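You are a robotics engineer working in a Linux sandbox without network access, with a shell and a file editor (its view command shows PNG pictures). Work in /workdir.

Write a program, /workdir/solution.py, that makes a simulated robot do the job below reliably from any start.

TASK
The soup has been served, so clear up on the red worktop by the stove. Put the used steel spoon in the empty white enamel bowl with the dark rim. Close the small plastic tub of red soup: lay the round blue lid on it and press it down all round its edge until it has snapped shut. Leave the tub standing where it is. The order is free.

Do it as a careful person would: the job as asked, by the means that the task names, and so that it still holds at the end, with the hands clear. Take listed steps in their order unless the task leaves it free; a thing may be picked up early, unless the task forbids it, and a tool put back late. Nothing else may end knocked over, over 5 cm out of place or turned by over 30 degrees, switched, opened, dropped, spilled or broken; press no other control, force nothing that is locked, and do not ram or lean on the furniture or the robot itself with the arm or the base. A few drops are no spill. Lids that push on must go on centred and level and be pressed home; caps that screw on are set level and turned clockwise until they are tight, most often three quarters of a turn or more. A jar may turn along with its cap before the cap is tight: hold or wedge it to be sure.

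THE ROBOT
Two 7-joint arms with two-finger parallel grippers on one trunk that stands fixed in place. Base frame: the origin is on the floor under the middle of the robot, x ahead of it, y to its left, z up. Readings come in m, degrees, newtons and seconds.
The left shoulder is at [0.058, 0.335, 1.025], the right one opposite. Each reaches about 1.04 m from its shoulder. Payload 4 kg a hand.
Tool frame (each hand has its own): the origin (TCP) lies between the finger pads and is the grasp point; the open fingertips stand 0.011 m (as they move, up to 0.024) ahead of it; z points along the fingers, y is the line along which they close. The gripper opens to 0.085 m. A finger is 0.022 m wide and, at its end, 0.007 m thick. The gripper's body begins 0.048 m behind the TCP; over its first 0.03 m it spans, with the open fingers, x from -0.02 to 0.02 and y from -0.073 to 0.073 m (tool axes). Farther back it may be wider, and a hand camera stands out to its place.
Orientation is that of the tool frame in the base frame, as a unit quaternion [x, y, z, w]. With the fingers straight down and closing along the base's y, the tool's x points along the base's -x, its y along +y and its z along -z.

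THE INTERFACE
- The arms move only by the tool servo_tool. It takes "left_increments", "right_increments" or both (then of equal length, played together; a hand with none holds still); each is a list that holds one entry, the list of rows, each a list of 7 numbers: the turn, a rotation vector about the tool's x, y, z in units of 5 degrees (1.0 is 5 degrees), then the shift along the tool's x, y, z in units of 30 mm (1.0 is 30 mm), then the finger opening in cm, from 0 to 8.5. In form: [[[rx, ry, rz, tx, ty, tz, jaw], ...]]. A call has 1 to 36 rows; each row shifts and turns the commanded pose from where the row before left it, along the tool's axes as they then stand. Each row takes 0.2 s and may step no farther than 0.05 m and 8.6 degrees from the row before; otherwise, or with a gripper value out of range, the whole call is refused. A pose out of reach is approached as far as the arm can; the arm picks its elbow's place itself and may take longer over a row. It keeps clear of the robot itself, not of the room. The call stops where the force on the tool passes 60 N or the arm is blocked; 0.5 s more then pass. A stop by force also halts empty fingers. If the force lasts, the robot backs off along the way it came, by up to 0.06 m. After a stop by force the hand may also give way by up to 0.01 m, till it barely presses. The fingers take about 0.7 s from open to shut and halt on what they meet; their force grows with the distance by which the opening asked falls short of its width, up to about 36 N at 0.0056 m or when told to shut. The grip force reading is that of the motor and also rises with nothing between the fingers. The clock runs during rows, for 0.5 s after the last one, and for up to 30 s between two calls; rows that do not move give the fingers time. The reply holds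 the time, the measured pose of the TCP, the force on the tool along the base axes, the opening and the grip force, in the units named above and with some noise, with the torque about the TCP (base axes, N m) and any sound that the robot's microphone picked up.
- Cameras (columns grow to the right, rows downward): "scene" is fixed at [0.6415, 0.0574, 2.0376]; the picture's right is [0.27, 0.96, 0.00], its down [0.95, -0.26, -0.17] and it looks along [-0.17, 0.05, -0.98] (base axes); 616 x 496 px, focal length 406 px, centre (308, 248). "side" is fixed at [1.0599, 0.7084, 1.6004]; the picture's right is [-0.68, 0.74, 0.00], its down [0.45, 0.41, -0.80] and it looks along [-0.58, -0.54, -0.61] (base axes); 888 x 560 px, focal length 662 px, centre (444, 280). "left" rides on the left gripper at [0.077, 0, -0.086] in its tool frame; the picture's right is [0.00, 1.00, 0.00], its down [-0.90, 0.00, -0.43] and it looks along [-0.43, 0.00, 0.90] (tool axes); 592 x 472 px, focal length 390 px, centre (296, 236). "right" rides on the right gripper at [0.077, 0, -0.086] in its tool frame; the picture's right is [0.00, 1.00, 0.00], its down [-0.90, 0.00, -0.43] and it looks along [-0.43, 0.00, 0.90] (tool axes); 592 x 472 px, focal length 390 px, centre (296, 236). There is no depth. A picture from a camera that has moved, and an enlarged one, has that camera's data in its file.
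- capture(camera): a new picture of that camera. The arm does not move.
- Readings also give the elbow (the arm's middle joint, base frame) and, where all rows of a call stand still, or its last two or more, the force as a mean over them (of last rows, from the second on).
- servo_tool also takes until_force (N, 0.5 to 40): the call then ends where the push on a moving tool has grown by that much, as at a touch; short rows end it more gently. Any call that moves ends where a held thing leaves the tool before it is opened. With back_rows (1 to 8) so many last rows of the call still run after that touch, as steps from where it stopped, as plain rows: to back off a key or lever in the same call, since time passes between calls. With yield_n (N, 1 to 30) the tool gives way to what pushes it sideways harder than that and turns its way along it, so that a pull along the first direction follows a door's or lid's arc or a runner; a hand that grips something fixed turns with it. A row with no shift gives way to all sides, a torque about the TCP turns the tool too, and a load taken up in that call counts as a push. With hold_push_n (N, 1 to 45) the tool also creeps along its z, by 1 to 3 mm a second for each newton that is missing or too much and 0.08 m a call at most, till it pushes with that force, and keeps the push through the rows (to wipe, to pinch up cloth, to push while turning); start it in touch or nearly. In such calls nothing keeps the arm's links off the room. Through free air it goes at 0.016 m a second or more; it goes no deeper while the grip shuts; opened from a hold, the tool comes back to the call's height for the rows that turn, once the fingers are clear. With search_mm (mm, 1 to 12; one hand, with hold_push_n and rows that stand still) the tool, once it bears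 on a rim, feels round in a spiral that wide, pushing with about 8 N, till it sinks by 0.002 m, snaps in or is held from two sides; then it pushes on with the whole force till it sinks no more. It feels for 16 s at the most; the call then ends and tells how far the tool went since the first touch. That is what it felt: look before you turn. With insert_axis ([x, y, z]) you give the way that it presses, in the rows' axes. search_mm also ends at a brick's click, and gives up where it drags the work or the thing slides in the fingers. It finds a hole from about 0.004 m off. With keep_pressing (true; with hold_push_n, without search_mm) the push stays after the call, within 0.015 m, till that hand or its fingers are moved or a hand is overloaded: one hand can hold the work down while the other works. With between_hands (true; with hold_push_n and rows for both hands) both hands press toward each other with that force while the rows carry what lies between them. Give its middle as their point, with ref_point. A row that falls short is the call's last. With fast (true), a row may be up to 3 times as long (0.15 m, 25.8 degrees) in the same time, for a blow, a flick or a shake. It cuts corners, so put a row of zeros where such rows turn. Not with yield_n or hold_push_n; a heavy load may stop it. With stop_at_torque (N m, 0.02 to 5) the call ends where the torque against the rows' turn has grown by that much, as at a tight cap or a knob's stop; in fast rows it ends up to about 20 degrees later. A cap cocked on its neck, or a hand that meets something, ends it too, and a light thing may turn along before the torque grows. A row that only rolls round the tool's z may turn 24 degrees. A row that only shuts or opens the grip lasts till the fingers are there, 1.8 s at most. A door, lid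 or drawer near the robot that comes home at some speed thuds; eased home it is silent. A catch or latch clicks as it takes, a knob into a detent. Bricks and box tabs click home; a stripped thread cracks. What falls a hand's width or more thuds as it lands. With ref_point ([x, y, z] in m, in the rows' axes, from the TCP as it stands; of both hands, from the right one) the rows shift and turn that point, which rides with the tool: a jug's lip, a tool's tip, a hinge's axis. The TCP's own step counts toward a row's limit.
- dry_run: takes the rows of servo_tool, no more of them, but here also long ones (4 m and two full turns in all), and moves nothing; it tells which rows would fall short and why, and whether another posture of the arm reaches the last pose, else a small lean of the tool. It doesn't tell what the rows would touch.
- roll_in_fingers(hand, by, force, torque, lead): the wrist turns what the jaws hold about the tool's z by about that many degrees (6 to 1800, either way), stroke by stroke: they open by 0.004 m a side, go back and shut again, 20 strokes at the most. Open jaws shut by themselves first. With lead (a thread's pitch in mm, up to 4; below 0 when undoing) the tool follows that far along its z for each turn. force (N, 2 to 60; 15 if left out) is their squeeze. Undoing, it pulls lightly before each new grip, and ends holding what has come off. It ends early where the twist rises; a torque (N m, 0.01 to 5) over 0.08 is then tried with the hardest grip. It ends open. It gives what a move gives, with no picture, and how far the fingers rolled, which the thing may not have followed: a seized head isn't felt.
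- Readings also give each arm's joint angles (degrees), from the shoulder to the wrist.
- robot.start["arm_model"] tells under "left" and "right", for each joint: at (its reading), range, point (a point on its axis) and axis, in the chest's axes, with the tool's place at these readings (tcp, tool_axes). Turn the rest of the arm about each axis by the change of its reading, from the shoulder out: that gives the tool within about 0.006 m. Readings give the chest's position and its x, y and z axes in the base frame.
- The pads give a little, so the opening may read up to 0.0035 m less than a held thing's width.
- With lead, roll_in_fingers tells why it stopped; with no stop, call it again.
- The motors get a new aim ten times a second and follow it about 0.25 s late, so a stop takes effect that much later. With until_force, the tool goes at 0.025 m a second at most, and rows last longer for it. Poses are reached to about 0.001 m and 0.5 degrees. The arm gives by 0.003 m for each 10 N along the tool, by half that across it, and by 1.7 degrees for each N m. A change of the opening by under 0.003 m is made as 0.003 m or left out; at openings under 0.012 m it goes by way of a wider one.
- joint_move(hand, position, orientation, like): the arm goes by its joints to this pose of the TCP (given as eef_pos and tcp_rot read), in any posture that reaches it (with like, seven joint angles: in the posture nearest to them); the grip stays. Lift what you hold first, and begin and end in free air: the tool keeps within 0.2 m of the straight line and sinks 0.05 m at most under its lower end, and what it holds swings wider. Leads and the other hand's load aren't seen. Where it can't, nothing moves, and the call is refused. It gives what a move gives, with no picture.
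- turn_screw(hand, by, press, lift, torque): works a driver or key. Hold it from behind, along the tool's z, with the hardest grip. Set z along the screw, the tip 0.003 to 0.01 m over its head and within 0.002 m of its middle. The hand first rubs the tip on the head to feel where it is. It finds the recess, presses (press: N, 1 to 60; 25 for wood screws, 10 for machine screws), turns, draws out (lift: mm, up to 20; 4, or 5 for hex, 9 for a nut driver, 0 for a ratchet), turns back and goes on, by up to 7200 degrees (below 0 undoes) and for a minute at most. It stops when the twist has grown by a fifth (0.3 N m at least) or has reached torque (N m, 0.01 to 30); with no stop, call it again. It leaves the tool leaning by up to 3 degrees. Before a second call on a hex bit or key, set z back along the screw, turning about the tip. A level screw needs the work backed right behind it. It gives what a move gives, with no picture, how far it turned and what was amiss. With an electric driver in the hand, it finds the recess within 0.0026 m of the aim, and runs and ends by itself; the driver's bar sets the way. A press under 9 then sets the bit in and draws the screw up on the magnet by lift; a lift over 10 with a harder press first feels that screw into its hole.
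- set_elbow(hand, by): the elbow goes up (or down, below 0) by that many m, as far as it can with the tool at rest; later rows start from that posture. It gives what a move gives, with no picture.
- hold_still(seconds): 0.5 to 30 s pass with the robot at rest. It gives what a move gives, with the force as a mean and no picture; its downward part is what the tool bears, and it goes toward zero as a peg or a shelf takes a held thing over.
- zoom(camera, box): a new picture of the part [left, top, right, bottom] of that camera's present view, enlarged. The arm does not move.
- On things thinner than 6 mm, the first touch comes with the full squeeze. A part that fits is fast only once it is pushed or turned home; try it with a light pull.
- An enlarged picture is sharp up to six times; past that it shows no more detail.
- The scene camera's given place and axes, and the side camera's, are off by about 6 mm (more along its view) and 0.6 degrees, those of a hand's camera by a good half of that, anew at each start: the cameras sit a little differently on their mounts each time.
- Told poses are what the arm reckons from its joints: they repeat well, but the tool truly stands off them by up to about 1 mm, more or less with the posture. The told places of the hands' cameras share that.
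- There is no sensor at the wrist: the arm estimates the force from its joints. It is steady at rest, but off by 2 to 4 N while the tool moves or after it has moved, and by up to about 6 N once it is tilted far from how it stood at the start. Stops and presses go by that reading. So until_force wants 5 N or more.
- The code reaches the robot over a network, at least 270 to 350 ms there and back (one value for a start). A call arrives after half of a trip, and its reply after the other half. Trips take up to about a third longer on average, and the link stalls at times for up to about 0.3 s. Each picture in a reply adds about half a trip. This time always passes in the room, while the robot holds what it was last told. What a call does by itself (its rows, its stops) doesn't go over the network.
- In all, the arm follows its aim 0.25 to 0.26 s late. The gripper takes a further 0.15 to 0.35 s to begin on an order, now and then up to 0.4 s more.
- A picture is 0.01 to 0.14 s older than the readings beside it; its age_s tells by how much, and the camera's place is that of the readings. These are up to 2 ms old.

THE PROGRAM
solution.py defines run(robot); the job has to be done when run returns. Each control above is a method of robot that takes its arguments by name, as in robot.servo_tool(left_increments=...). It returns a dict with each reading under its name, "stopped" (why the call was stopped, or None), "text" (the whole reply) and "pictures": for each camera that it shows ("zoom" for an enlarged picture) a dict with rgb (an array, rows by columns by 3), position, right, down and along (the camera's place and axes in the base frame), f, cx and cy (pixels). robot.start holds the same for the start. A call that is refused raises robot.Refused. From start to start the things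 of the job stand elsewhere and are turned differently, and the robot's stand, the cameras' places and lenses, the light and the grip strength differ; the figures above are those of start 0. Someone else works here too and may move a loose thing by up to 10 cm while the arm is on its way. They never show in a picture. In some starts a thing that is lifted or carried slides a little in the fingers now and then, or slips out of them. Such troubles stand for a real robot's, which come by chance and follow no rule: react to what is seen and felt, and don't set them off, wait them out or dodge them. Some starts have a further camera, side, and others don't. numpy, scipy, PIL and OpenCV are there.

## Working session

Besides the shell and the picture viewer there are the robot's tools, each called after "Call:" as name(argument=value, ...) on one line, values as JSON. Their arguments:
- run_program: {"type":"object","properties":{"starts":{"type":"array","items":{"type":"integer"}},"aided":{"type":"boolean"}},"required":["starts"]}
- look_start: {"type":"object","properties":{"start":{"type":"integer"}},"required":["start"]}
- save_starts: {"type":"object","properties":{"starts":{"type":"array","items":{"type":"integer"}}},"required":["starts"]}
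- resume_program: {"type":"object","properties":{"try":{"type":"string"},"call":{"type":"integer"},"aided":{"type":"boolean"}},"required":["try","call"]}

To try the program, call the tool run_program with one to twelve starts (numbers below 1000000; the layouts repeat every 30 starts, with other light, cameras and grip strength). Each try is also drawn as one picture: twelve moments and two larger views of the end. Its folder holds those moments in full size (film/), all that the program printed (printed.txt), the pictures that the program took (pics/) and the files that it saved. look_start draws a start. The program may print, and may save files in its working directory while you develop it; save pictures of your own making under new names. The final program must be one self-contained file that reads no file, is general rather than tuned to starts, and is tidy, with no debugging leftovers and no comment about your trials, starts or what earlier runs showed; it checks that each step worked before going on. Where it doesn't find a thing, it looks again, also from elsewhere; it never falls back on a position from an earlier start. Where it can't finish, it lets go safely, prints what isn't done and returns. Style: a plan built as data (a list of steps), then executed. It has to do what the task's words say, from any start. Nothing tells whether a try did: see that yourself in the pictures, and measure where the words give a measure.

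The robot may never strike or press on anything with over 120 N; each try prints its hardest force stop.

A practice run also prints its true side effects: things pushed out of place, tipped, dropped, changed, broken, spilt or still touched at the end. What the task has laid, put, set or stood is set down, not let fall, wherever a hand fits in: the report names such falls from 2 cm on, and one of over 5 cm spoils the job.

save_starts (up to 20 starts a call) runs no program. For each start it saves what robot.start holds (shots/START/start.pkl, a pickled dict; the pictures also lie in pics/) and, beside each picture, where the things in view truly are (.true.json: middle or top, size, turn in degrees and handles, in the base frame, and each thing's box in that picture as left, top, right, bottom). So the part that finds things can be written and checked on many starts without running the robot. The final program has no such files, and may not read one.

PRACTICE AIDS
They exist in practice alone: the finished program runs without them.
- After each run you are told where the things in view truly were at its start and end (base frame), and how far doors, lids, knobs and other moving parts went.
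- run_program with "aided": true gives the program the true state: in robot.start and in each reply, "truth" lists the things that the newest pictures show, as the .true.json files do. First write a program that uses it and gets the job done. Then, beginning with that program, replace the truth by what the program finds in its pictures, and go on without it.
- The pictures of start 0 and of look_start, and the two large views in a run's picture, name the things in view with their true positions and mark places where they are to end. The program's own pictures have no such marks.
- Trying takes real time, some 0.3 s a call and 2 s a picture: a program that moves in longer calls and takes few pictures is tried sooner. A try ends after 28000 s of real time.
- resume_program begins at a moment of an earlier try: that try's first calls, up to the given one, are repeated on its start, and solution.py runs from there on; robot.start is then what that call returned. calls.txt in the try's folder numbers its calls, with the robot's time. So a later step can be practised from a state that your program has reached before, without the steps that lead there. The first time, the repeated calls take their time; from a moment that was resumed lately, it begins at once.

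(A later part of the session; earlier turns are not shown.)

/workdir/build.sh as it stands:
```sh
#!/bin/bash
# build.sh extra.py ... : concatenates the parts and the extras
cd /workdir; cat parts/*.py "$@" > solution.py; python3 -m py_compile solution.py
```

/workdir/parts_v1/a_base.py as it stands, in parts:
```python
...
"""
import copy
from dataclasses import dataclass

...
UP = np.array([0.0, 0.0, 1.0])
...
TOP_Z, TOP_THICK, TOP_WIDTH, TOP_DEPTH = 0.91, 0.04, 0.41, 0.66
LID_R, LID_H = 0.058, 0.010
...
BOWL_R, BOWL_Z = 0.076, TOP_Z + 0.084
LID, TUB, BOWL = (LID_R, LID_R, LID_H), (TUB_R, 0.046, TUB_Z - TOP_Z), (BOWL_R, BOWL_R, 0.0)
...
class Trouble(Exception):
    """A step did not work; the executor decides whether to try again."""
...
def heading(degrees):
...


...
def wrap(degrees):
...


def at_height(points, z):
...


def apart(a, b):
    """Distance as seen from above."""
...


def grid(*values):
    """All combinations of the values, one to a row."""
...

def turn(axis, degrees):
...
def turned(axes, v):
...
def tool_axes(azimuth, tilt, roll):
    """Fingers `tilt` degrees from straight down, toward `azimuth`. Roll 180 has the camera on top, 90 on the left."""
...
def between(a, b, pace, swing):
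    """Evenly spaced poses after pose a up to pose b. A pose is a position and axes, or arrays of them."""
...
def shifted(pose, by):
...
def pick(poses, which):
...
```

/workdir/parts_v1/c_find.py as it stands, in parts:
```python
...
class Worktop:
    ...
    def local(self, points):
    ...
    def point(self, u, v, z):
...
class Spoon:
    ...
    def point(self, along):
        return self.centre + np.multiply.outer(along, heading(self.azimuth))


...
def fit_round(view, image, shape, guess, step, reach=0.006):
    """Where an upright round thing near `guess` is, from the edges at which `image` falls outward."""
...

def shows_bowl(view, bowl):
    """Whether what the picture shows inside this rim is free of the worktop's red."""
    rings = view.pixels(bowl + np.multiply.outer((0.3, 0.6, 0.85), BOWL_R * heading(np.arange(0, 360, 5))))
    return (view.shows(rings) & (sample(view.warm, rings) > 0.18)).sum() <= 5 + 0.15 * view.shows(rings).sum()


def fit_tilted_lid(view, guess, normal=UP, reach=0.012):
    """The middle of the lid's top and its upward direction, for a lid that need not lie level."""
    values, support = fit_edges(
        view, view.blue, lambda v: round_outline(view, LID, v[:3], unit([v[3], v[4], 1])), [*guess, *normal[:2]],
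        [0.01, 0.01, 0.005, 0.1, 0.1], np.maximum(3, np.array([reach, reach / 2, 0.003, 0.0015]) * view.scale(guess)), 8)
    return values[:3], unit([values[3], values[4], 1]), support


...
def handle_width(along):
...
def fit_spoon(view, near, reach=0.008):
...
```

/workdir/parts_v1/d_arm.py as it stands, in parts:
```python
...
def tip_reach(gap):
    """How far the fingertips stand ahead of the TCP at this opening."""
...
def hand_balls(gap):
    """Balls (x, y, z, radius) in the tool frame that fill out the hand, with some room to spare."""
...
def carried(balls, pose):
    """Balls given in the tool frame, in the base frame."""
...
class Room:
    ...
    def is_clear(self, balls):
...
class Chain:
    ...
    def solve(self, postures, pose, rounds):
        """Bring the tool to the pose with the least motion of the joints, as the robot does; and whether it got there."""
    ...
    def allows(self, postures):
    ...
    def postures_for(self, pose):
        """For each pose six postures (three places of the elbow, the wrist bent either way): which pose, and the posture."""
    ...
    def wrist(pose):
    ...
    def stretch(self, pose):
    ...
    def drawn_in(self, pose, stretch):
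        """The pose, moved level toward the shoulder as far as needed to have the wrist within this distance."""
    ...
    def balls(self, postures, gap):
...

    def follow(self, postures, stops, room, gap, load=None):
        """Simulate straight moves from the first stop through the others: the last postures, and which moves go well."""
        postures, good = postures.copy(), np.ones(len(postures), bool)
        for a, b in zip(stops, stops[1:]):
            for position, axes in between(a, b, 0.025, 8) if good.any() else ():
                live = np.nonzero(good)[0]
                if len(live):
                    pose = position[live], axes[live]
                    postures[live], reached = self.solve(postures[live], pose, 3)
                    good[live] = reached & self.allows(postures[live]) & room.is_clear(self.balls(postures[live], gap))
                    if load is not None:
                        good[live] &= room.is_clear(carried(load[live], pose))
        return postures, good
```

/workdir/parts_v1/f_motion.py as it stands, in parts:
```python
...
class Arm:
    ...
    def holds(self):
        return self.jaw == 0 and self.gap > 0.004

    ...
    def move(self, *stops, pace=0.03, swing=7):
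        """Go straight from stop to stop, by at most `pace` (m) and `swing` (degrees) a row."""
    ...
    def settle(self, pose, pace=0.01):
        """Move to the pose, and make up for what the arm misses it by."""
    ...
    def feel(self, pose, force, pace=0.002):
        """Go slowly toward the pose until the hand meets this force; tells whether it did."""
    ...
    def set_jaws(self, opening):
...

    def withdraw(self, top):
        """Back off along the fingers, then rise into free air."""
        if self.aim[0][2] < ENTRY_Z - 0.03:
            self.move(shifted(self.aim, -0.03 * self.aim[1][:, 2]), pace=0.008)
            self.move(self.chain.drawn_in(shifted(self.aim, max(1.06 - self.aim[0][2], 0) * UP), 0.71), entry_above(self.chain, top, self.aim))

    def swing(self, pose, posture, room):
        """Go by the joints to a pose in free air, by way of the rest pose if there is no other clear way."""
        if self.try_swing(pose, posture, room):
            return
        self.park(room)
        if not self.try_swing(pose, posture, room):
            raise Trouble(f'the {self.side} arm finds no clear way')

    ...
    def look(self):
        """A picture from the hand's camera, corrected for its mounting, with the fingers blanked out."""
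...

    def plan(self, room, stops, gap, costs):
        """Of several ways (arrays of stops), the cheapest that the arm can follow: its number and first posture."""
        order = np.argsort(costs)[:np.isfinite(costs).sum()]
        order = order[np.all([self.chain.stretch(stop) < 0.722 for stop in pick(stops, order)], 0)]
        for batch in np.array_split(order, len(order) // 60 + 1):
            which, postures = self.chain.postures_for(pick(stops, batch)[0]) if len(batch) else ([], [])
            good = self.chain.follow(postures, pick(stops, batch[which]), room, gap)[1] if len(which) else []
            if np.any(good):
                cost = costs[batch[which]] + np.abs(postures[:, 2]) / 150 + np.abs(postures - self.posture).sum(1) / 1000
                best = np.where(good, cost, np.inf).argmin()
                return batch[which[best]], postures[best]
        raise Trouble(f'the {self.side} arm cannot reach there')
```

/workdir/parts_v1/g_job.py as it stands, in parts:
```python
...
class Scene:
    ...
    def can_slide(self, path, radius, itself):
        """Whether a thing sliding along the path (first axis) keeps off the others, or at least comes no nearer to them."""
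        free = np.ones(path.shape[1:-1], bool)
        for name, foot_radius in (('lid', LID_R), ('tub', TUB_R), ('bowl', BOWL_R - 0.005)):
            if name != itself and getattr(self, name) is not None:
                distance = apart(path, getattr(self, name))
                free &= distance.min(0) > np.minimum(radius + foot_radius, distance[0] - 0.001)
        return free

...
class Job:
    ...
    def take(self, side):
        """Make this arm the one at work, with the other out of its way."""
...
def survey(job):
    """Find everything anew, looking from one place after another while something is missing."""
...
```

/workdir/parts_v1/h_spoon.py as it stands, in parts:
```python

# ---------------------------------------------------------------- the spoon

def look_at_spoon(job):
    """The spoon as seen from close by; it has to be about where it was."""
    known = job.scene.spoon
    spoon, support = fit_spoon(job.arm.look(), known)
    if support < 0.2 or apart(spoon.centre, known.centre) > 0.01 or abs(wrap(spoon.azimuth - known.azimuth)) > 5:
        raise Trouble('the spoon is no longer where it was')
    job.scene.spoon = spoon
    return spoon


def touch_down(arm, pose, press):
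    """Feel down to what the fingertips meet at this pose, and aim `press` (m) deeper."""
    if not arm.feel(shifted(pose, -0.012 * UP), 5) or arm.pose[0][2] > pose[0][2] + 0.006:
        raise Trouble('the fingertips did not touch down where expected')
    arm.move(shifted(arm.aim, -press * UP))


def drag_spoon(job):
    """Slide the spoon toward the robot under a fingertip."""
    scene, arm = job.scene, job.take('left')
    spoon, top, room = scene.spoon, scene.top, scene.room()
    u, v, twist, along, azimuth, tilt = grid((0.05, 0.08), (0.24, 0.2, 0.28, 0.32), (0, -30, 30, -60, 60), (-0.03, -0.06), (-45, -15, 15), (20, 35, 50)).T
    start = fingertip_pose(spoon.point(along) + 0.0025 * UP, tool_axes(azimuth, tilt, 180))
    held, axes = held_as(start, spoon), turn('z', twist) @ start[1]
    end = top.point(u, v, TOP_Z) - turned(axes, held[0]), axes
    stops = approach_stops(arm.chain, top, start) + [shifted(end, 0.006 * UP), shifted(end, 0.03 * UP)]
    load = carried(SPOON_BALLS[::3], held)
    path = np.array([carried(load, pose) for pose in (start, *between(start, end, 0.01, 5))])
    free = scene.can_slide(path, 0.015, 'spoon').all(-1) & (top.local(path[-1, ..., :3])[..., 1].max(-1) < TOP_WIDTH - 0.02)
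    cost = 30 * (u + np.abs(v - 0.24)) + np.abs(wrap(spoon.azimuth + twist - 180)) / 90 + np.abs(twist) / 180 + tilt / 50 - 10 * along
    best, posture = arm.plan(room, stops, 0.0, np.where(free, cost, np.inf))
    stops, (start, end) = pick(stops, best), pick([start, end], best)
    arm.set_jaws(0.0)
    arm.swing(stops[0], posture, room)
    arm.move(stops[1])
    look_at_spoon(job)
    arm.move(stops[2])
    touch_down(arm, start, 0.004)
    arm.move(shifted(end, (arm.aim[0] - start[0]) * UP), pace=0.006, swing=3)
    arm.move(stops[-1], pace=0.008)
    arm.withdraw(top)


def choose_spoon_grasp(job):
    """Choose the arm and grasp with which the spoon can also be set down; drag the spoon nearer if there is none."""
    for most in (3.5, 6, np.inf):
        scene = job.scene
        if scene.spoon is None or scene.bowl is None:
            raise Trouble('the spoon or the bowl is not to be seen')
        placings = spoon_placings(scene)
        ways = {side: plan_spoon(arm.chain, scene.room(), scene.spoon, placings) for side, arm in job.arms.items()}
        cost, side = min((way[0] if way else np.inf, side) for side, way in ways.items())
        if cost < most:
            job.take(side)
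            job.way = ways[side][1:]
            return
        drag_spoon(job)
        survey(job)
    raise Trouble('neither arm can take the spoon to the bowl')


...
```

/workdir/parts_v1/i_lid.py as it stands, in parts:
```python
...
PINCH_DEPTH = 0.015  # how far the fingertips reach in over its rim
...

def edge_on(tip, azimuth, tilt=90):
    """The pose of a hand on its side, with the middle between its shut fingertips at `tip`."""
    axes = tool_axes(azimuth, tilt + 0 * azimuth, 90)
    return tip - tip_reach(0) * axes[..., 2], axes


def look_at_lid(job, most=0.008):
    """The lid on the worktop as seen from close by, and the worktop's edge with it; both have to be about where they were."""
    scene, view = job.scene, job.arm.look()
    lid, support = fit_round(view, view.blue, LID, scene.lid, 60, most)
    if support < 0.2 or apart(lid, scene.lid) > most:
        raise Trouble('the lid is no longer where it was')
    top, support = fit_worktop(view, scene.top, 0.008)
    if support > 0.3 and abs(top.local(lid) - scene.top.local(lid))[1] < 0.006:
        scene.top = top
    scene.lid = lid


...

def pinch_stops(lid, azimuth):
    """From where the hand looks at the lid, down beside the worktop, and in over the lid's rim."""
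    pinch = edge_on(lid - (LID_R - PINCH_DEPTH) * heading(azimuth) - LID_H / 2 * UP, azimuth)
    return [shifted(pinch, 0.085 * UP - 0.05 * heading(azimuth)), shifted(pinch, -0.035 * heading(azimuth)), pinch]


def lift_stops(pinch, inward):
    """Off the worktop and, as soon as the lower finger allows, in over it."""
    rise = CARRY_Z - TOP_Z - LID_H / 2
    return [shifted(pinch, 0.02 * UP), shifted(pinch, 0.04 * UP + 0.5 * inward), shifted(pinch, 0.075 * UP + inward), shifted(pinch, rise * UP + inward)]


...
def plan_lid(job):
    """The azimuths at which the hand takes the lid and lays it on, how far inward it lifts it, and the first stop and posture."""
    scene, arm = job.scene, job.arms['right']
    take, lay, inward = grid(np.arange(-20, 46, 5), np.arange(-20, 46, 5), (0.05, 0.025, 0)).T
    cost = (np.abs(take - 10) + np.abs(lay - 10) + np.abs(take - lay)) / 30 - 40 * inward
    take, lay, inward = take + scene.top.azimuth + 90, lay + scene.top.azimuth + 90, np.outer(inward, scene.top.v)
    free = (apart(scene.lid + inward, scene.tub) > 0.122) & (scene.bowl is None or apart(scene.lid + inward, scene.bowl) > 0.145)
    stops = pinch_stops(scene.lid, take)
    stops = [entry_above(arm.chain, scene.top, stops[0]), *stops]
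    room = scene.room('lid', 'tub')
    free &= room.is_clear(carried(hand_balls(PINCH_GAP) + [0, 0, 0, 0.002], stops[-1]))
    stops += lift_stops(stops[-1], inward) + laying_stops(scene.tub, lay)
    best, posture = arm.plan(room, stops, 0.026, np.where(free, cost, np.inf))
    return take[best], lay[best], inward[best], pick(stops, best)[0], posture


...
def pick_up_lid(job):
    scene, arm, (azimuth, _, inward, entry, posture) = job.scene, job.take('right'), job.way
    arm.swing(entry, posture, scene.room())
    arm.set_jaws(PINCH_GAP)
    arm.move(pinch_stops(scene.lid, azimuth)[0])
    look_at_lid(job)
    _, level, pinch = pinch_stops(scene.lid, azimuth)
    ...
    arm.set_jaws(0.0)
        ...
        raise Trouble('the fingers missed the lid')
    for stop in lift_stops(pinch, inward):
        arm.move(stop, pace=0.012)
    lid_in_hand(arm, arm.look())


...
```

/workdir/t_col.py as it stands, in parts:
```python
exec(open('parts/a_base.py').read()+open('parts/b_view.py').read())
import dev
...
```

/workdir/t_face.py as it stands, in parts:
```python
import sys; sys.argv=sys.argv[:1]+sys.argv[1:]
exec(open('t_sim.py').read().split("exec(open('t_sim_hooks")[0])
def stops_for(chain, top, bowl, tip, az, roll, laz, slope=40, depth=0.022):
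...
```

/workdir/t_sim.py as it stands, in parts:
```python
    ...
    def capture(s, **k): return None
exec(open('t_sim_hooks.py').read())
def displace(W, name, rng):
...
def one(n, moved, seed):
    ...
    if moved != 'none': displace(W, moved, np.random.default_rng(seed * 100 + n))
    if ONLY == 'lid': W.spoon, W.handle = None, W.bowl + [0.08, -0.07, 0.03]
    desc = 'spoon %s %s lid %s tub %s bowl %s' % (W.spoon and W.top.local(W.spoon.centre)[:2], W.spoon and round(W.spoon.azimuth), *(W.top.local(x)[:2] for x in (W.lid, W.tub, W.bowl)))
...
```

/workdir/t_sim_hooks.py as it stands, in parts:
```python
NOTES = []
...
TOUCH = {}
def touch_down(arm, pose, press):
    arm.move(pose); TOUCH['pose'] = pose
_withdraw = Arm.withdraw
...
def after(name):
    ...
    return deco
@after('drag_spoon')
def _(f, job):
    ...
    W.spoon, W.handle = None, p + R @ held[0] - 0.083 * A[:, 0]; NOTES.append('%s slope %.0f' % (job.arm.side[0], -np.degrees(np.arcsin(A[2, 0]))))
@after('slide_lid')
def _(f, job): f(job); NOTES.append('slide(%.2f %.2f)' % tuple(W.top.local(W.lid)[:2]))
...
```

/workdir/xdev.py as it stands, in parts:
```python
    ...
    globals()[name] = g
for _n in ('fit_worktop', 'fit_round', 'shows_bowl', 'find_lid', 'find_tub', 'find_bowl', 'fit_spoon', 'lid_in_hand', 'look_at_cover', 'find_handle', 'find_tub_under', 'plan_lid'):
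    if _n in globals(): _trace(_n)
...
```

```bash
cd /workdir; python3 - <<'E'
def sub(f, a, b):
    s = open(f).read(); assert s.count(a) == 1, (f, a, s.count(a)); open(f, 'w').write(s.replace(a, b))
open('parts/e_spoonplan.py','w').write('''

# ---------------------------------------------------------------- poses of the hand

ENTRY_Z = 1.16


def entry_above(chain, top, pose):
    """A pose high over and short of this one, clear of the wall cupboard, to which the arm can swing safely."""
    pose = chain.drawn_in((at_height(pose[0], ENTRY_Z), pose[1]), 0.66)
    foremost = np.maximum(top.local(chain.wrist(pose)), top.local(pose[0]))[..., :1]
    upright = pose[1][..., 2, 2:] < -0.3
    return shifted(pose, -np.maximum(foremost - 0.1, 0) * upright * top.u)


def approach_stops(chain, top, pose):
    """The stops by which the hand comes down to just over a pose."""
    hover = chain.drawn_in(shifted(pose, 0.1 * UP), 0.71)
    return [entry_above(chain, top, pose), hover, shifted(pose, 0.025 * UP), shifted(pose, 0.006 * UP)]


def fingertip_pose(point, axes, gap=0.0):
    """The pose with these axes at which the fingertips' lowest corner rests on the point."""
    corner = np.multiply.outer(-0.007 * np.clip(20 * axes[..., 2, 0], -1, 1), [1, 0, 0]) + [0, 0, tip_reach(gap) - 0.004]
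    return point + 0.004 * UP - turned(axes, corner), axes


def edge_on(tip, azimuth, tilt=90, roll=90):
    """The pose of a hand on its side, with the middle between its shut fingertips at `tip`."""
    axes = tool_axes(azimuth, tilt, roll)
    return tip - tip_reach(0) * axes[..., 2], axes


def pinch_stops(pinch):
    """From where the hand looks at a thing that overhangs the worktop, down beside the worktop, and in over the thing."""
    ahead = pinch[1][..., 2]
    return [shifted(pinch, 0.085 * UP - 0.05 * ahead), shifted(pinch, -0.035 * ahead), pinch]
''')
open('parts/h_spoon.py','w').write('''

# ---------------------------------------------------------------- the spoon

EDGE_GAP, FACE_GAP = 0.04, 0.025  # openings for taking the handle by its edges and by its faces
HANDLE_THICK = 0.003
SPOON_INSIDE = 0.044  # how far inside the front edge the spoon's middle is left for taking it
SPOON_ALONG = np.arange(-0.09, 0.091, 0.015)
SPOON_RADII = np.where(SPOON_ALONG > 0.035, 0.025, 0.015)  # with some room to spare


def look_at_spoon(job):
    """The spoon as seen from close by; it has to be about where it was."""
    known = job.scene.spoon
    spoon, support = fit_spoon(job.arm.look(), known)
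    if support < 0.2 or apart(spoon.centre, known.centre) > 0.01 or abs(wrap(spoon.azimuth - known.azimuth)) > 5:
        raise Trouble('the spoon is no longer where it was')
    job.scene.spoon = spoon
    return spoon


def face_pinch(spoon, roll):
    return edge_on(spoon.point(-0.068) + HANDLE_THICK / 2 * UP, spoon.azimuth, roll=roll)


def carry_stops(pinch, bowl, azimuth, roll):
    """Off the worktop, up past the rim, over the bowl, and down till the head is at its floor and the handle at its rim."""
    release = edge_on(at_height(bowl - 0.086 * heading(azimuth), BOWL_Z + 0.016), azimuth, 52, roll)
    return [shifted(pinch, 0.02 * UP), shifted(pinch, 0.135 * UP), shifted(release, 0.11 * UP), release]


def ways_to_bowl(job, spoons):
    """Ways of taking these spoons by the handle's faces and leaning them in the bowl: which spoon, the hand's roll,
    the spoon's azimuth in the bowl, the stops and the cost (infinite for a handle that does not overhang enough)."""
    scene, chain = job.scene, job.arms['left'].chain
    which, roll, azimuth = grid(np.arange(len(spoons.azimuth)), (-90, 90), (-40, -20, 0, 20)).T
    spoons = Spoon(spoons.centre[which], spoons.azimuth[which])
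    pinch = face_pinch(spoons, roll)
    stops = pinch_stops(pinch) + carry_stops(pinch, scene.bowl, azimuth, roll)
    stops = [entry_above(chain, scene.top, stops[0]), *stops]
    free = scene.room().is_clear(carried(hand_balls(FACE_GAP) + [0, 0, 0, 0.003], pinch))
    free &= (apart(spoons.point(SPOON_ALONG[:, None]), scene.bowl) > BOWL_R + SPOON_RADII[:, None] - 0.01).all(0)
    return which, roll, azimuth, stops, np.where(free, np.abs(azimuth) / 30 + 0.3 * (roll > 0), np.inf)


def spoon_slides(job):
    """Slides that end just inside the front edge: the shift, the turn, the share of the shift made before turning, and
    the cost. The cheap ones leave the handle over the edge so that it can be taken; the others come nearer to that."""
    scene, spoon, top = job.scene, job.scene.spoon, job.scene.top
    v, twist = grid(np.arange(0.15, 0.31, 0.03), np.arange(-210, 211, 15)).T
    ends = Spoon(top.point(SPOON_INSIDE, v, TOP_Z), spoon.azimuth + twist)
    which, _, _, stops, costs = ways_to_bowl(job, ends)
    usable = np.nonzero(np.isfinite(costs))[0]
    good = which[usable[job.arms['left'].passable(scene.room(), pick(stops, usable), FACE_GAP)[0]]]
    choices = np.bincount(good, minlength=len(v))
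    cost = 10 / (1 + choices) + np.abs(wrap(ends.azimuth - top.azimuth + 20)) / 40 + 10 * np.abs(v - 0.23) + np.abs(twist) / 180
    which, lead = grid(np.arange(len(v)), (0, 0.5, 1)).T
    shift, twist, cost = (values[which.astype(int)] for values in (ends.centre - spoon.centre, twist, cost))
    share = np.linspace(0, 1, 20)[:, None]
    path = Spoon(spoon.centre + np.r_[share * lead, lead + share * (1 - lead)][..., None] * shift, spoon.azimuth + np.r_[0 * share, share] * twist)
    free = scene.can_slide(np.moveaxis(path.point(SPOON_ALONG[:, None, None]), 0, -2), SPOON_RADII, 'spoon').all(-1)
    free &= (apart(shift, 0 * shift) > 0.015) | (twist != 0)
    return shift[free], twist[free], lead[free], cost[free] + 0.2 * lead[free]


def spoon_holds(spoon):
    """Ways of holding a lying spoon: where along it, the hand's axes, whether the fingers pinch the handle's edges
    or, for a spoon too far off for that, just press on it, and the cost."""
    pinches = grid((-0.04, -0.015, -0.062), [spoon.azimuth], np.arange(-55, 56, 11), (0, 180), [1])
    presses = grid((-0.03, -0.06), (-45, -15, 15), (20, 35, 50), [180], [0])
    along, azimuth, tilt, roll, pinched = np.r_[pinches, presses].T
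    cost = (tilt / 50) ** 2 + 25 * np.abs(along + 0.04) + 0.5 * (tilt * (roll - 90) < -900) + 25 * (1 - pinched)
    return along, tool_axes(azimuth, tilt, roll), pinched > 0, cost


def sliding_stops(hold, spoon, shift, twist, lead):
    """The poses of a hand that holds the spoon: before it turns, halfway through the turn, and at the end."""
    stops = []
    for share in (0, 0.5, 1):
        rotation, moved = turn('z', share * twist), np.asarray(lead + share * (1 - lead))[..., None] * shift
        stops.append((spoon.centre + moved + turned(rotation, hold[0] - spoon.centre), rotation @ hold[1]))
    return stops


def plan_slide(job):
    """The cheapest way for either arm to slide the spoon: the arm, its first posture and stops, the hold and the slide."""
    scene, room, ways = job.scene, job.scene.room(), []
    (*holds, hold_cost), (*slides, slide_cost) = spoon_holds(scene.spoon), spoon_slides(job)
    h, s = grid(np.arange(len(hold_cost)), np.arange(len(slide_cost))).T
    (along, axes, pinched), slide = (values[h] for values in holds), [values[s] for values in slides]
    start = fingertip_pose(scene.spoon.point(along), axes)
    path = [shifted(stop, 0.006 * UP) for stop in sliding_stops(start, scene.spoon, *slide)]
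    free = room.is_clear(carried(hand_balls(EDGE_GAP), shifted(fingertip_pose(scene.spoon.point(holds[0]), holds[1]), 0.006 * UP)))[h]
    cost = np.where(free & (pinched | (np.abs(slide[1]) <= 60)), hold_cost[h] + slide_cost[s], np.inf)
    for side, arm in job.arms.items():
        stops = approach_stops(arm.chain, scene.top, start) + path + [shifted(path[-1], 0.04 * UP)]
        with contextlib.suppress(Trouble):
            best, posture = arm.plan(room, stops, EDGE_GAP, cost)
            ways.append((side, posture, pick(stops[:2], best), (along[best], axes[best], pinched[best]), [values[best] for values in slide]))
            cost = np.where(cost < cost[best] - 1, cost, np.inf)
    if not ways:
        raise Trouble('neither arm can slide the spoon')
    return ways[-1]


def touch_down(arm, pose, press):
    """Feel down to what the fingertips meet at this pose, and aim `press` (m) deeper. Returns the height of the touch."""
    for _ in range(3):
        if arm.feel(shifted(pose, -0.012 * UP), 5) and arm.pose[0][2] < pose[0][2] + 0.005:
            height = arm.aim[0][2]
            arm.move(shifted(arm.aim, -press * UP))
            return height
    raise Trouble('the fingertips did not touch down where expected')


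def slide_spoon(job):
    side, posture, (entry, hover), (along, axes, pinched), (shift, twist, lead) = plan_slide(job)
    arm, planned = job.take(side), job.scene.spoon
    arm.set_jaws(EDGE_GAP if pinched else 0.0)
    arm.swing(entry, posture, job.scene.room())
    arm.move(hover)
    spoon = look_at_spoon(job)
    askew = spoon.azimuth - planned.azimuth
    hold = fingertip_pose(spoon.point(along) + (0 if pinched else HANDLE_THICK) * UP, turn('z', askew) @ axes)
    arm.move(shifted(hold, 0.025 * UP), pace=0.015)
    arm.settle(shifted(hold, 0.012 * UP))
    look_at_spoon(job)
    height = touch_down(arm, hold, 0.003 if pinched else 0.007)
    arm.set_jaws(0.0)
    if pinched and abs(arm.gap - handle_width(along)) > 0.003:
        arm.set_jaws(EDGE_GAP)
        raise Trouble('the fingers missed the spoon')
    hold = at_height(hold[0], height + (0.001 if pinched else -0.007)), hold[1]
    arm.move(hold, *sliding_stops(hold, spoon, shift + planned.centre - spoon.centre, twist - askew, lead), pace=0.008, swing=5)
    arm.set_jaws(EDGE_GAP if pinched else 0.0)
    arm.move(shifted(arm.aim, 0.04 * UP), pace=0.008)
    arm.withdraw(job.scene.top)


def bring_spoon_to_edge(job):
    for _ in range(4):
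        scene = job.scene
        if scene.spoon is None or scene.bowl is None:
            raise Trouble('the spoon or the bowl is not to be seen')
        _, roll, azimuth, stops, costs = ways_to_bowl(job, Spoon(scene.spoon.centre[None], np.array([scene.spoon.azimuth])))
        with contextlib.suppress(Trouble):
            best, posture = job.arms['left'].plan(scene.room(), stops, FACE_GAP, costs)
            job.way = roll[best], azimuth[best], pick(stops, best)[0], posture
            return
        slide_spoon(job)
        survey(job)
    raise Trouble('the spoon does not get to the edge')


def pinch_faces(arm, pinch, thickness, name):
    """Come in level over and under a thing's overhanging part, and shut the fingers on it."""
    _, level, pinch = pinch_stops(pinch)
    arm.settle(level, pace=0.015)
    if arm.feel(shifted(pinch, arm.aim[0] - level[0]), 6, pace=0.004):
        raise Trouble(f'the fingers met something on the way to the {name}')
    opening = arm.jaw
    arm.set_jaws(0.0)
    if not arm.holds or abs(arm.gap - thickness) > 0.002:
        arm.set_jaws(opening)
        arm.move(level, pace=0.008)
        raise Trouble(f'the fingers missed the {name}')


def pick_up_spoon(job):
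    scene, arm, (roll, azimuth, entry, posture) = job.scene, job.take('left'), job.way
    arm.swing(entry, posture, scene.room())
    arm.set_jaws(FACE_GAP)
    arm.move(pinch_stops(face_pinch(scene.spoon, roll))[0])
    pinch = face_pinch(look_at_spoon(job), roll)
    pinch_faces(arm, pinch, HANDLE_THICK, 'spoon')
    for stop in carry_stops(pinch, scene.bowl, azimuth, roll)[:2]:
        arm.move(stop, pace=0.015)


def set_spoon_in_bowl(job):
    scene, arm, (roll, azimuth, *_) = job.scene, job.arm, job.way
    arm.move(carry_stops(arm.aim, scene.bowl, azimuth, roll)[2], pace=0.02, swing=5)
    view = arm.look()
    bowl, support = fit_round(view, np.log(view.pale + 15), BOWL, scene.bowl, 0.7)
    if support < 0.3 or apart(bowl, scene.bowl) > 0.01:
        raise Trouble('the bowl is no longer where it was')
    if not arm.holds:
        raise Trouble('the spoon is no longer in the fingers')
    release = carry_stops(arm.aim, bowl, azimuth, roll)[3]
    arm.trail.append(arm.aim)
    if arm.feel(shifted(release, 0.02 * UP), 6, pace=0.005):
        raise Trouble('the spoon met something over the bowl')
    arm.feel(shifted(release, arm.aim[0] - arm.pose[0]), 6)
    arm.set_jaws(0.02)
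    arm.move(shifted(arm.aim, -0.02 * arm.aim[1][:, 2]), pace=0.005)
    arm.withdraw(scene.top)
''')
sub('parts/a_base.py','import copy\n','import contextlib\nimport copy\n')
sub('parts/c_find.py',"return self.centre + np.multiply.outer(along, heading(self.azimuth))","return self.centre + np.asarray(along)[..., None] * heading(self.azimuth)")
s=open('parts/c_find.py').read(); a,b=s.index('def shows_bowl'),s.index('def fit_tilted_lid'); open('parts/c_find.py','w').write(s[:a]+s[b:])
sub('parts/f_motion.py','self.gap > 0.004','self.gap > 0.0012')
s=open('parts/f_motion.py').read(); a=s.index('    def plan(self')
open('parts/f_motion.py','w').write(s[:a]+'''    def passable(self, room, stops, gap):
        """Of several ways (arrays of stops), those that the arm can follow: their numbers and first postures."""
        which, postures = self.chain.postures_for(stops[0]) if len(stops[0][0]) else (np.zeros(0, int), np.zeros((0, 7)))
        good = self.chain.follow(postures, pick(stops, which), room, gap)
        return which[good], postures[good]

    def plan(self, room, stops, gap, costs):
        """Of several ways, the cheapest that the arm can follow: its number and first posture."""
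        order = np.argsort(costs)[:np.isfinite(costs).sum()]
        order = order[np.all([self.chain.stretch(stop) < 0.722 for stop in pick(stops, order)], 0)]
        for batch in np.array_split(order, len(order) // 60 + 1):
            which, postures = self.passable(room, pick(stops, batch), gap)
            if len(which):
                best = (costs[batch[which]] + np.abs(postures[:, 2]) / 150 + np.abs(postures - self.posture).sum(1) / 1000).argmin()
                return batch[which[best]], postures[best]
        raise Trouble(f'the {self.side} arm cannot reach there')
''')
s=open('parts/d_arm.py').read(); a=s.index('    def follow(self')
open('parts/d_arm.py','w').write(s[:a]+'''    def follow(self, postures, stops, room, gap):
        """Simulate straight moves from the first stop through the others; tells for which postures they go well."""
        postures, good = postures.copy(), np.ones(len(postures), bool)
        for a, b in zip(stops, stops[1:]):
            for position, axes in between(a, b, 0.025, 8) if good.any() else ():
                live = np.nonzero(good)[0]
                if len(live):
                    postures[live], reached = self.solve(postures[live], (position[live], axes[live]), 3)
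                    good[live] = reached & self.allows(postures[live]) & room.is_clear(self.balls(postures[live], gap))
        return good
''')
sub('parts/g_job.py','''        free = np.ones(path.shape[1:-1], bool)
''','''        to_stove = TOP_WIDTH - self.top.local(path)[..., 1]
        free = to_stove.min(0) > np.minimum(radius, to_stove[0] - 0.001)
''')
f='parts/i_lid.py'; s=open(f).read()
a,b=s.index('def edge_on'),s.index('def look_at_lid'); s=s[:a]+s[b:]
a,b=s.index('def pinch_stops'),s.index('def lift_stops'); s=s[:a]+'''def lid_pinch(lid, azimuth):
    return edge_on(lid - (LID_R - PINCH_DEPTH) * heading(azimuth) - LID_H / 2 * UP, azimuth)


'''+s[b:]
s=s.replace("stops = pinch_stops(scene.lid, take)","stops = pinch_stops(lid_pinch(scene.lid, take))")
a,b=s.index("    arm.move(pinch_stops(scene.lid, azimuth)[0])"),s.index("    for stop in lift_stops(pinch, inward):\n        arm.move")
s=s[:a]+'''    arm.move(pinch_stops(lid_pinch(scene.lid, azimuth))[0])
    look_at_lid(job)
    pinch = lid_pinch(scene.lid, azimuth)
    pinch_faces(arm, pinch, LID_H, 'lid')
'''+s[b:]
open(f,'w').write(s)
sub('parts/j_plan.py','choose_spoon_grasp','bring_spoon_to_edge')
sub('parts/j_plan.py','''        if arm:
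            arm.withdraw''','''        if arm:
            if arm.jaw == 0 and not arm.holds:
                arm.set_jaws(0.012)
            arm.withdraw''')
s=open('t_sim_hooks.py').read()
a,b=s.index("@after('drag_spoon')"),s.index("@after('slide_lid')")
s=s[:a]+'''_ps = plan_slide
def plan_slide(job):
    t = time.time(); r = _ps(job); TOUCH['plan'] = r; ROBOT.width = handle_width(r[3][0]) * r[3][2]; NOTES.append('(%.0fs)' % (time.time() - t)); return r
@after('slide_spoon')
def _(f, job):
    f(job); ROBOT.width = 0; side, _, _, (along, axes, pinched), (shift, twist, lead) = TOUCH['plan']
    W.spoon = Spoon(W.spoon.centre + shift, W.spoon.azimuth + twist)
    NOTES.append('%s%s[tilt %.0f tw %.0f ld %.1f -> v %.2f sk %.0f]' % (side[0], 'pinch' if pinched else 'PRESS', np.degrees(np.arccos(-axes[2, 2])), twist, lead, W.top.local(W.spoon.centre)[1], wrap(W.spoon.azimuth + 45)))
@after('pick_up_spoon')
def _(f, job):
    ROBOT.width = 0.003; f(job)
@after('set_spoon_in_bowl')
def _(f, job):
    f(job); ROBOT.width = 0
    W.spoon, W.handle = None, W.bowl - 0.103 * heading(job.way[1]) + 0.025 * UP; NOTES.append('roll %d az %d' % job.way[:2])
'''+s[b:]
s=s.replace("arm.move(pose); TOUCH['pose'] = pose","arm.move(pose); return pose[0][2]")
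open('t_sim_hooks.py','w').write(s)
sub('t_sim.py',"W.bowl + [0.08, -0.07, 0.03]","W.bowl + [-0.103, 0, 0.025]")
sub('xdev.py',"'shows_bowl', ","'plan_slide', ")
E
./build.sh xdev.py && cat > par.sh <<'E'
#!/bin/bash
export OMP_NUM_THREADS=1 OPENBLAS_NUM_THREADS=1
S=${4:-t_sim.py}
(python3 $S $1 $2 $3 $(seq 0 2 29) > tmp/a.txt 2>&1 & python3 $S $1 $2 $3 $(seq 1 2 29) > tmp/b.txt 2>&1; wait); cat tmp/a.txt tmp/b.txt | grep -v "NOT DONE" | awk '/!!/{if(++n>1)next} !/!!/{n=0} {print}' | cut -c1-330
E
time ./par.sh spoon none 0
```

```text
0 none 0 5s jm 9 (2s) lPRESS[tilt 20 tw -60 ld 0.0 -> v 0.24 sk 58] (1s) lpinch[tilt 0 tw -75 ld 0.5 -> v 0.18 sk -17] roll -90 az 0 
2 none 0 3s jm 9 (2s) rpinch[tilt 33 tw 45 ld 0.0 -> v 0.24 sk -15] roll 90 az 0 
4 none 0 3s jm 7 (1s) lpinch[tilt 0 tw 15 ld 0.0 -> v 0.21 sk -20] roll 90 az 0 
6 none 0 3s jm 7 (1s) lpinch[tilt 0 tw -60 ld 0.0 -> v 0.24 sk -19] roll 90 az 0 
8 none 0 3s jm 7 (2s) lpinch[tilt 11 tw -90 ld 0.0 -> v 0.21 sk -21] roll -90 az 0 
10 none 0 3s jm 7 (2s) lpinch[tilt 22 tw -75 ld 0.0 -> v 0.24 sk -8] roll -90 az 0 
12 none 0 3s jm 7 (2s) lpinch[tilt 11 tw -15 ld 0.0 -> v 0.21 sk -21] roll -90 az 0 
14 none 0 3s jm 9 (2s) rpinch[tilt 33 tw 60 ld 0.0 -> v 0.18 sk -16] roll 90 az 0 
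16 none 0 2s jm 7 (1s) lpinch[tilt 11 tw -75 ld 0.0 -> v 0.24 sk -12] roll 90 az 0 
18 none 0 3s jm 8 (1s) lpinch[tilt 0 tw 90 ld 0.0 -> v 0.24 sk -12] roll 90 az 0 
20 none 0 3s jm 7 (2s) lpinch[tilt 0 tw 105 ld 0.0 -> v 0.21 sk -22] roll -90 az 0 
22 none 0 4s jm 10 (2s) rpinch[tilt 33 tw 90 ld 0.0 -> v 0.21 sk -31] roll -90 az -20 
24 none 0 2s jm 7 (1s) lpinch[tilt 0 tw -105 ld 0.0 -> v 0.24 sk -17] roll -90 az 0 
26 none 0 3s jm 10 (2s) rpinch[tilt 55 tw 30 ld 0.0 -> v 0.24 sk -28] roll -90 az 0 
28 none 0 2s jm 7 (1s) lpinch[tilt 0 tw 75 ld 0.0 -> v 0.24 sk -18] roll -90 az 0 
1 none 0 3s jm 7 (1s) lpinch[tilt 0 tw 60 ld 0.0 -> v 0.21 sk -23] roll -90 az 0 
3 none 0 3s jm 7 (2s) lpinch[tilt 0 tw -90 ld 0.0 -> v 0.24 sk -7] roll -90 az -20 
5 none 0 10s jm 13 (3s) lpinch[tilt 33 tw 90 ld 0.0 -> v 0.24 sk -75] (2s) lpinch[tilt 22 tw 0 ld 0.0 -> v 0.21 sk -75] (2s) lpinch[tilt 11 tw 15 ld 0.0 -> v 0.18 sk -60] (2s) lpinch[tilt 0 tw 45 ld 0.0 -> v 0.24 sk -15] roll 90 az -20 
   spoon [0.079 0.33 ] 150 lid [0.182 0.091] tub [0.354 0.055] bowl [0.33  0.327]
   That did not work: the spoon does not get to the edge.
7 none 0 3s jm 7 (2s) lpinch[tilt 0 tw -120 ld 0.0 -> v 0.24 sk -18] roll -90 az 0 
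9 none 0 3s jm 7 (2s) lpinch[tilt 0 tw -75 ld 0.0 -> v 0.24 sk -10] roll -90 az 0 
11 none 0 3s jm 7 (2s) lpinch[tilt 11 tw 90 ld 0.0 -> v 0.24 sk -6] roll -90 az 0 
13 none 0 3s jm 7 (2s) lpinch[tilt 22 tw -105 ld 0.0 -> v 0.21 sk -13] roll -90 az 0 
15 none 0 3s jm 7 (2s) lpinch[tilt 22 tw -30 ld 0.0 -> v 0.21 sk -15] roll -90 az -20 
<string>:29: RuntimeWarning: invalid value encountered in arccos
17 none 0 3s jm 8 (1s) lpinch[tilt nan tw 135 ld 0.5 -> v 0.27 sk -11] roll -90 az 0 
19 none 0 4s jm 11 (2s) rpinch[tilt 55 tw 120 ld 0.0 -> v 0.18 sk -25] roll 90 az 0 
21 none 0 3s jm 7 (2s) lpinch[tilt 11 tw -75 ld 0.0 -> v 0.21 sk -22] roll -90 az 0 
23 none 0 3s jm 9 (2s) rpinch[tilt 55 tw 15 ld 0.0 -> v 0.21 sk -35] roll -90 az -20 
25 none 0 3s jm 7 (2s) lpinch[tilt 44 tw -75 ld 0.0 -> v 0.24 sk -8] roll -90 az -20 
27 none 0 2s jm 7 (1s) lpinch[tilt 0 tw -90 ld 0.5 -> v 0.21 sk -10] roll -90 az -20 
29 none 0 2s jm 8 (2s) rpinch[tilt 44 tw 60 ld 1.0 -> v 0.18 sk -32] roll 90 az -20 
   spoon [0.157 0.255] -137 lid [0.194 0.087] tub [0.323 0.162] bowl [0.344 0.322]
   !! collision right [0.642 0.085 1.06 ] [  6.858  64.12  -64.828  28.379  15.278  85.057  67.555]
real	0m51.913s
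user	1m33.895s
sys	0m2.778s
```

```bash
cd /workdir; python3 - <<'E'
def sub(f, a, b):
    s = open(f).read(); assert s.count(a) == 1, (f, a, s.count(a)); open(f, 'w').write(s.replace(a, b))
sub('parts/e_spoonplan.py','''def fingertip_pose''','''def leaving_stops(chain, top, pose):
    """The stops by which the hand backs off along its fingers and rises into free air."""
    position, axes = back = shifted(pose, -0.03 * pose[1][..., 2])
    return [back, chain.drawn_in((at_height(position, np.maximum(position[..., 2], 1.06)), axes), 0.71), entry_above(chain, top, back)]


def fingertip_pose''')
s=open('parts/f_motion.py').read(); a,b=s.index('    def withdraw'),s.index('    def swing')
open('parts/f_motion.py','w').write(s[:a]+'''    def withdraw(self, top):
        if self.aim[0][2] < ENTRY_Z - 0.03:
            back, *higher = leaving_stops(self.chain, top, self.aim)
            self.move(back, pace=0.008)
            self.move(*higher)

'''+s[b:])
f='parts/h_spoon.py'
sub(f,"stops = approach_stops(arm.chain, scene.top, start) + path + [shifted(path[-1], 0.04 * UP)]",
"lifted = shifted(path[-1], 0.02 * UP)\n        stops = [*approach_stops(arm.chain, scene.top, start), *path, lifted, *leaving_stops(arm.chain, scene.top, lifted)]")
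sub(f,"arm.move(shifted(arm.aim, 0.04 * UP), pace=0.008)","arm.move(shifted(arm.aim, 0.025 * UP), pace=0.008)")
sub(f,"stops = [entry_above(chain, scene.top, stops[0]), *stops]","stops = [entry_above(chain, scene.top, stops[0]), *stops, *leaving_stops(chain, scene.top, stops[-1])]")
sub(f,"""    choices = np.bincount(good, minlength=len(v))
    cost = 10 / (1 + choices) + np.abs(wrap(ends.azimuth - top.azimuth + 20)) / 40 + 10 * np.abs(v - 0.23) + np.abs(twist) / 180
""","""    choices, skew = np.bincount(good, minlength=len(v)), np.abs(wrap(ends.azimuth - top.azimuth + 20))
    cost = np.where(choices, 10 / (1 + choices) + skew / 40 + 10 * np.abs(v - 0.23), 6 + skew / 15 + 20 * v) + np.abs(twist) / 180
""")
sub(f,"pinches = grid((-0.04, -0.015, -0.062),","pinches = grid((-0.062, -0.04, -0.015, 0.005),")
sub('t_sim_hooks.py',"np.arccos(-axes[2, 2])","np.arccos(min(1, -axes[2, 2]))")
E
./build.sh xdev.py; ./par.sh spoon none 0 | sed 's/none 0 //' | grep -E 'PRESS|\].*\]|^  '; for k in 1 2; do ./par.sh spoon spoon $k | grep -E 'PRESS|\].*\]|^  '; done
```

```text
0 6s jm 9 (2s) lPRESS[tilt 20 tw -60 ld 0.0 -> v 0.15 sk 58] (2s) lpinch[tilt 0 tw -75 ld 0.0 -> v 0.24 sk -17] roll -90 az 0 
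5 7s jm 8 (3s) lpinch[tilt 33 tw 90 ld 0.0 -> v 0.15 sk -75] (2s) lpinch[tilt 0 tw 60 ld 0.0 -> v 0.24 sk -15] roll 90 az -20 
19 6s jm 9 (3s) lpinch[tilt 22 tw 90 ld 0.0 -> v 0.15 sk -55] (2s) lpinch[tilt 0 tw 30 ld 0.0 -> v 0.21 sk -25] roll 90 az 0 
23 6s jm 10 (3s) rpinch[tilt 55 tw -15 ld 0.0 -> v 0.15 sk -65] (2s) lpinch[tilt 0 tw 45 ld 1.0 -> v 0.21 sk -20] roll 90 az -20 
26 spoon 1 6s jm 11 (2s) rpinch[tilt 33 tw 45 ld 0.0 -> v 0.24 sk -33] (2s) lpinch[tilt 0 tw 15 ld 0.0 -> v 0.24 sk -18] roll -90 az 0 
28 spoon 1 6s jm 13 (2s) rpinch[tilt 55 tw 45 ld 0.0 -> v 0.21 sk -47] (2s) lpinch[tilt 0 tw 30 ld 0.0 -> v 0.24 sk -17] roll -90 az 0 
5 spoon 1 7s jm 8 (3s) lpinch[tilt 33 tw 90 ld 0.0 -> v 0.15 sk -63] (2s) lpinch[tilt 0 tw 45 ld 0.5 -> v 0.24 sk -18] roll 90 az -20 
5 spoon 2 7s jm 9 (3s) lpinch[tilt 33 tw 75 ld 0.0 -> v 0.15 sk -70] (2s) lpinch[tilt 0 tw 60 ld 0.5 -> v 0.21 sk -10] roll 90 az -20 
```

```bash
cd /workdir; printf '\ndel PLAN[1:]\n' > xspoon.py; ./build.sh xdev.py xspoon.py
```

```text
(no output)
```

Call:
run_program(starts=[129,148,151,137], aided=true)

```text
start 129: the program ran to its end; ended at 111 s after 45 calls; force stops 0; side effects: none; picture: runs/051_start129/film.png
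truly, at the start (base frame, m): spoon middle [0.687, 0.092, 0.914], turned 20.0 degrees; enamel bowl middle [0.877, -0.052, 0.953], turned 89.0 degrees; soup tub middle [0.731, -0.181, 0.945], turned 39.0 degrees; soup tub lid middle [0.631, -0.094, 0.915], turned -135.0 degrees
truly, at the end (base frame, m): spoon middle [0.845, -0.052, 0.966], turned 0.0 degrees; enamel bowl middle [0.877, -0.052, 0.953], turned 89.0 degrees; soup tub middle [0.731, -0.181, 0.945], turned 39.0 degrees; soup tub lid middle [0.631, -0.094, 0.915], turned -135.0 degrees
truly, parts that move: stove-side top drawer slides from 0 (shut) to 410 (open) mm: 0 at the start, 0 to 0 on the way, 0 at the end; front right burner knob turns from 0 (shut) to 170 (open) degrees: 0 at the start, 0 to 0 on the way, 0 at the end; back right burner knob turns from 0 (shut) to 170 (open) degrees: 0 at the start, 0 to 0 on the way, 0 at the end; stove-side second drawer slides from 0 (shut) to 410 (open) mm: 0 at the start, 0 to 0 on the way, 0 at the end
Now: put the spoon in the bowl.
Done: put the spoon in the bowl.

start 148: the program ran to its end; ended at 123 s after 49 calls; force stops 0; side effects: none; picture: runs/051_start148/film.png
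truly, at the start (base frame, m): spoon middle [0.677, 0.12, 0.914], turned -138.0 degrees; enamel bowl middle [0.837, -0.012, 0.953], turned -135.0 degrees; soup tub middle [0.685, -0.175, 0.945], turned -44.0 degrees; soup tub lid middle [0.564, -0.072, 0.915], turned -135.0 degrees
truly, at the end (base frame, m): spoon middle [0.807, -0.01, 0.965], turned 1.0 degrees; enamel bowl middle [0.837, -0.012, 0.953], turned -135.0 degrees; soup tub middle [0.685, -0.175, 0.945], turned -44.0 degrees; soup tub lid middle [0.564, -0.072, 0.915], turned -135.0 degrees
truly, parts that move: stove-side top drawer slides from 0 (shut) to 410 (open) mm: 0 at the start, 0 to 0 on the way, 0 at the end; front right burner knob turns from 0 (shut) to 170 (open) degrees: 0 at the start, 0 to 0 on the way, 0 at the end; back right burner knob turns from 0 (shut) to 170 (open) degrees: 0 at the start, 0 to 0 on the way, 0 at the end; stove-side second drawer slides from 0 (shut) to 410 (open) mm: 0 at the start, 0 to 0 on the way, 0 at the end
Now: put the spoon in the bowl.
Done: put the spoon in the bowl.

start 151: the program ran to its end; ended at 106 s after 45 calls; force stops 0; side effects: none; picture: runs/051_start151/film.png
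truly, at the start (base frame, m): spoon middle [0.65, 0.147, 0.914], turned -128.0 degrees; enamel bowl middle [0.91, -0.04, 0.953], turned -46.0 degrees; soup tub middle [0.771, -0.2, 0.945], turned 133.0 degrees; soup tub lid middle [0.609, -0.071, 0.915], turned -135.0 degrees
truly, at the end (base frame, m): spoon middle [0.879, -0.041, 0.966], turned 0.0 degrees; enamel bowl middle [0.91, -0.04, 0.953], turned -46.0 degrees; soup tub middle [0.771, -0.2, 0.945], turned 133.0 degrees; soup tub lid middle [0.609, -0.071, 0.915], turned -135.0 degrees
truly, parts that move: stove-side top drawer slides from 0 (shut) to 410 (open) mm: 0 at the start, 0 to 0 on the way, 0 at the end; back right burner knob turns from 0 (shut) to 170 (open) degrees: 0 at the start, 0 to 0 on the way, 0 at the end; stove-side second drawer slides from 0 (shut) to 410 (open) mm: 0 at the start, 0 to 0 on the way, 0 at the end
Now: put the spoon in the bowl.
Done: put the spoon in the bowl.

start 137: the program ran to its end; ended at 112 s after 45 calls; force stops 0; side effects: none; picture: runs/051_start137/film.png
truly, at the start (base frame, m): spoon middle [0.603, 0.13, 0.914], turned 169.0 degrees; enamel bowl middle [0.757, -0.028, 0.953], turned -135.0 degrees; soup tub middle [0.601, -0.182, 0.945], turned 162.0 degrees; soup tub lid middle [0.484, -0.088, 0.915], turned -135.0 degrees
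truly, at the end (base frame, m): spoon middle [0.726, -0.018, 0.967], turned -20.0 degrees; enamel bowl middle [0.757, -0.028, 0.953], turned -135.0 degrees; soup tub middle [0.601, -0.182, 0.945], turned 162.0 degrees; soup tub lid middle [0.484, -0.088, 0.915], turned -135.0 degrees
truly, parts that move: front right burner knob turns from 0 (shut) to 170 (open) degrees: 0 at the start, 0 to 0 on the way, 0 at the end; back right burner knob turns from 0 (shut) to 170 (open) degrees: 0 at the start, 0 to 0 on the way, 0 at the end; stove-side top drawer slides from 0 (shut) to 410 (open) mm: 0 at the start, 0 to 0 on the way, 0 at the end; stove-side second drawer slides from 0 (shut) to 410 (open) mm: 0 at the start, 0 to 0 on the way, 0 at the end; hood light switch turns from -12 (shut) to 12 (open) degrees: -12 at the start, -12 to -12 on the way, -12 at the end
Now: put the spoon in the bowl.
Done: put the spoon in the bowl.
```

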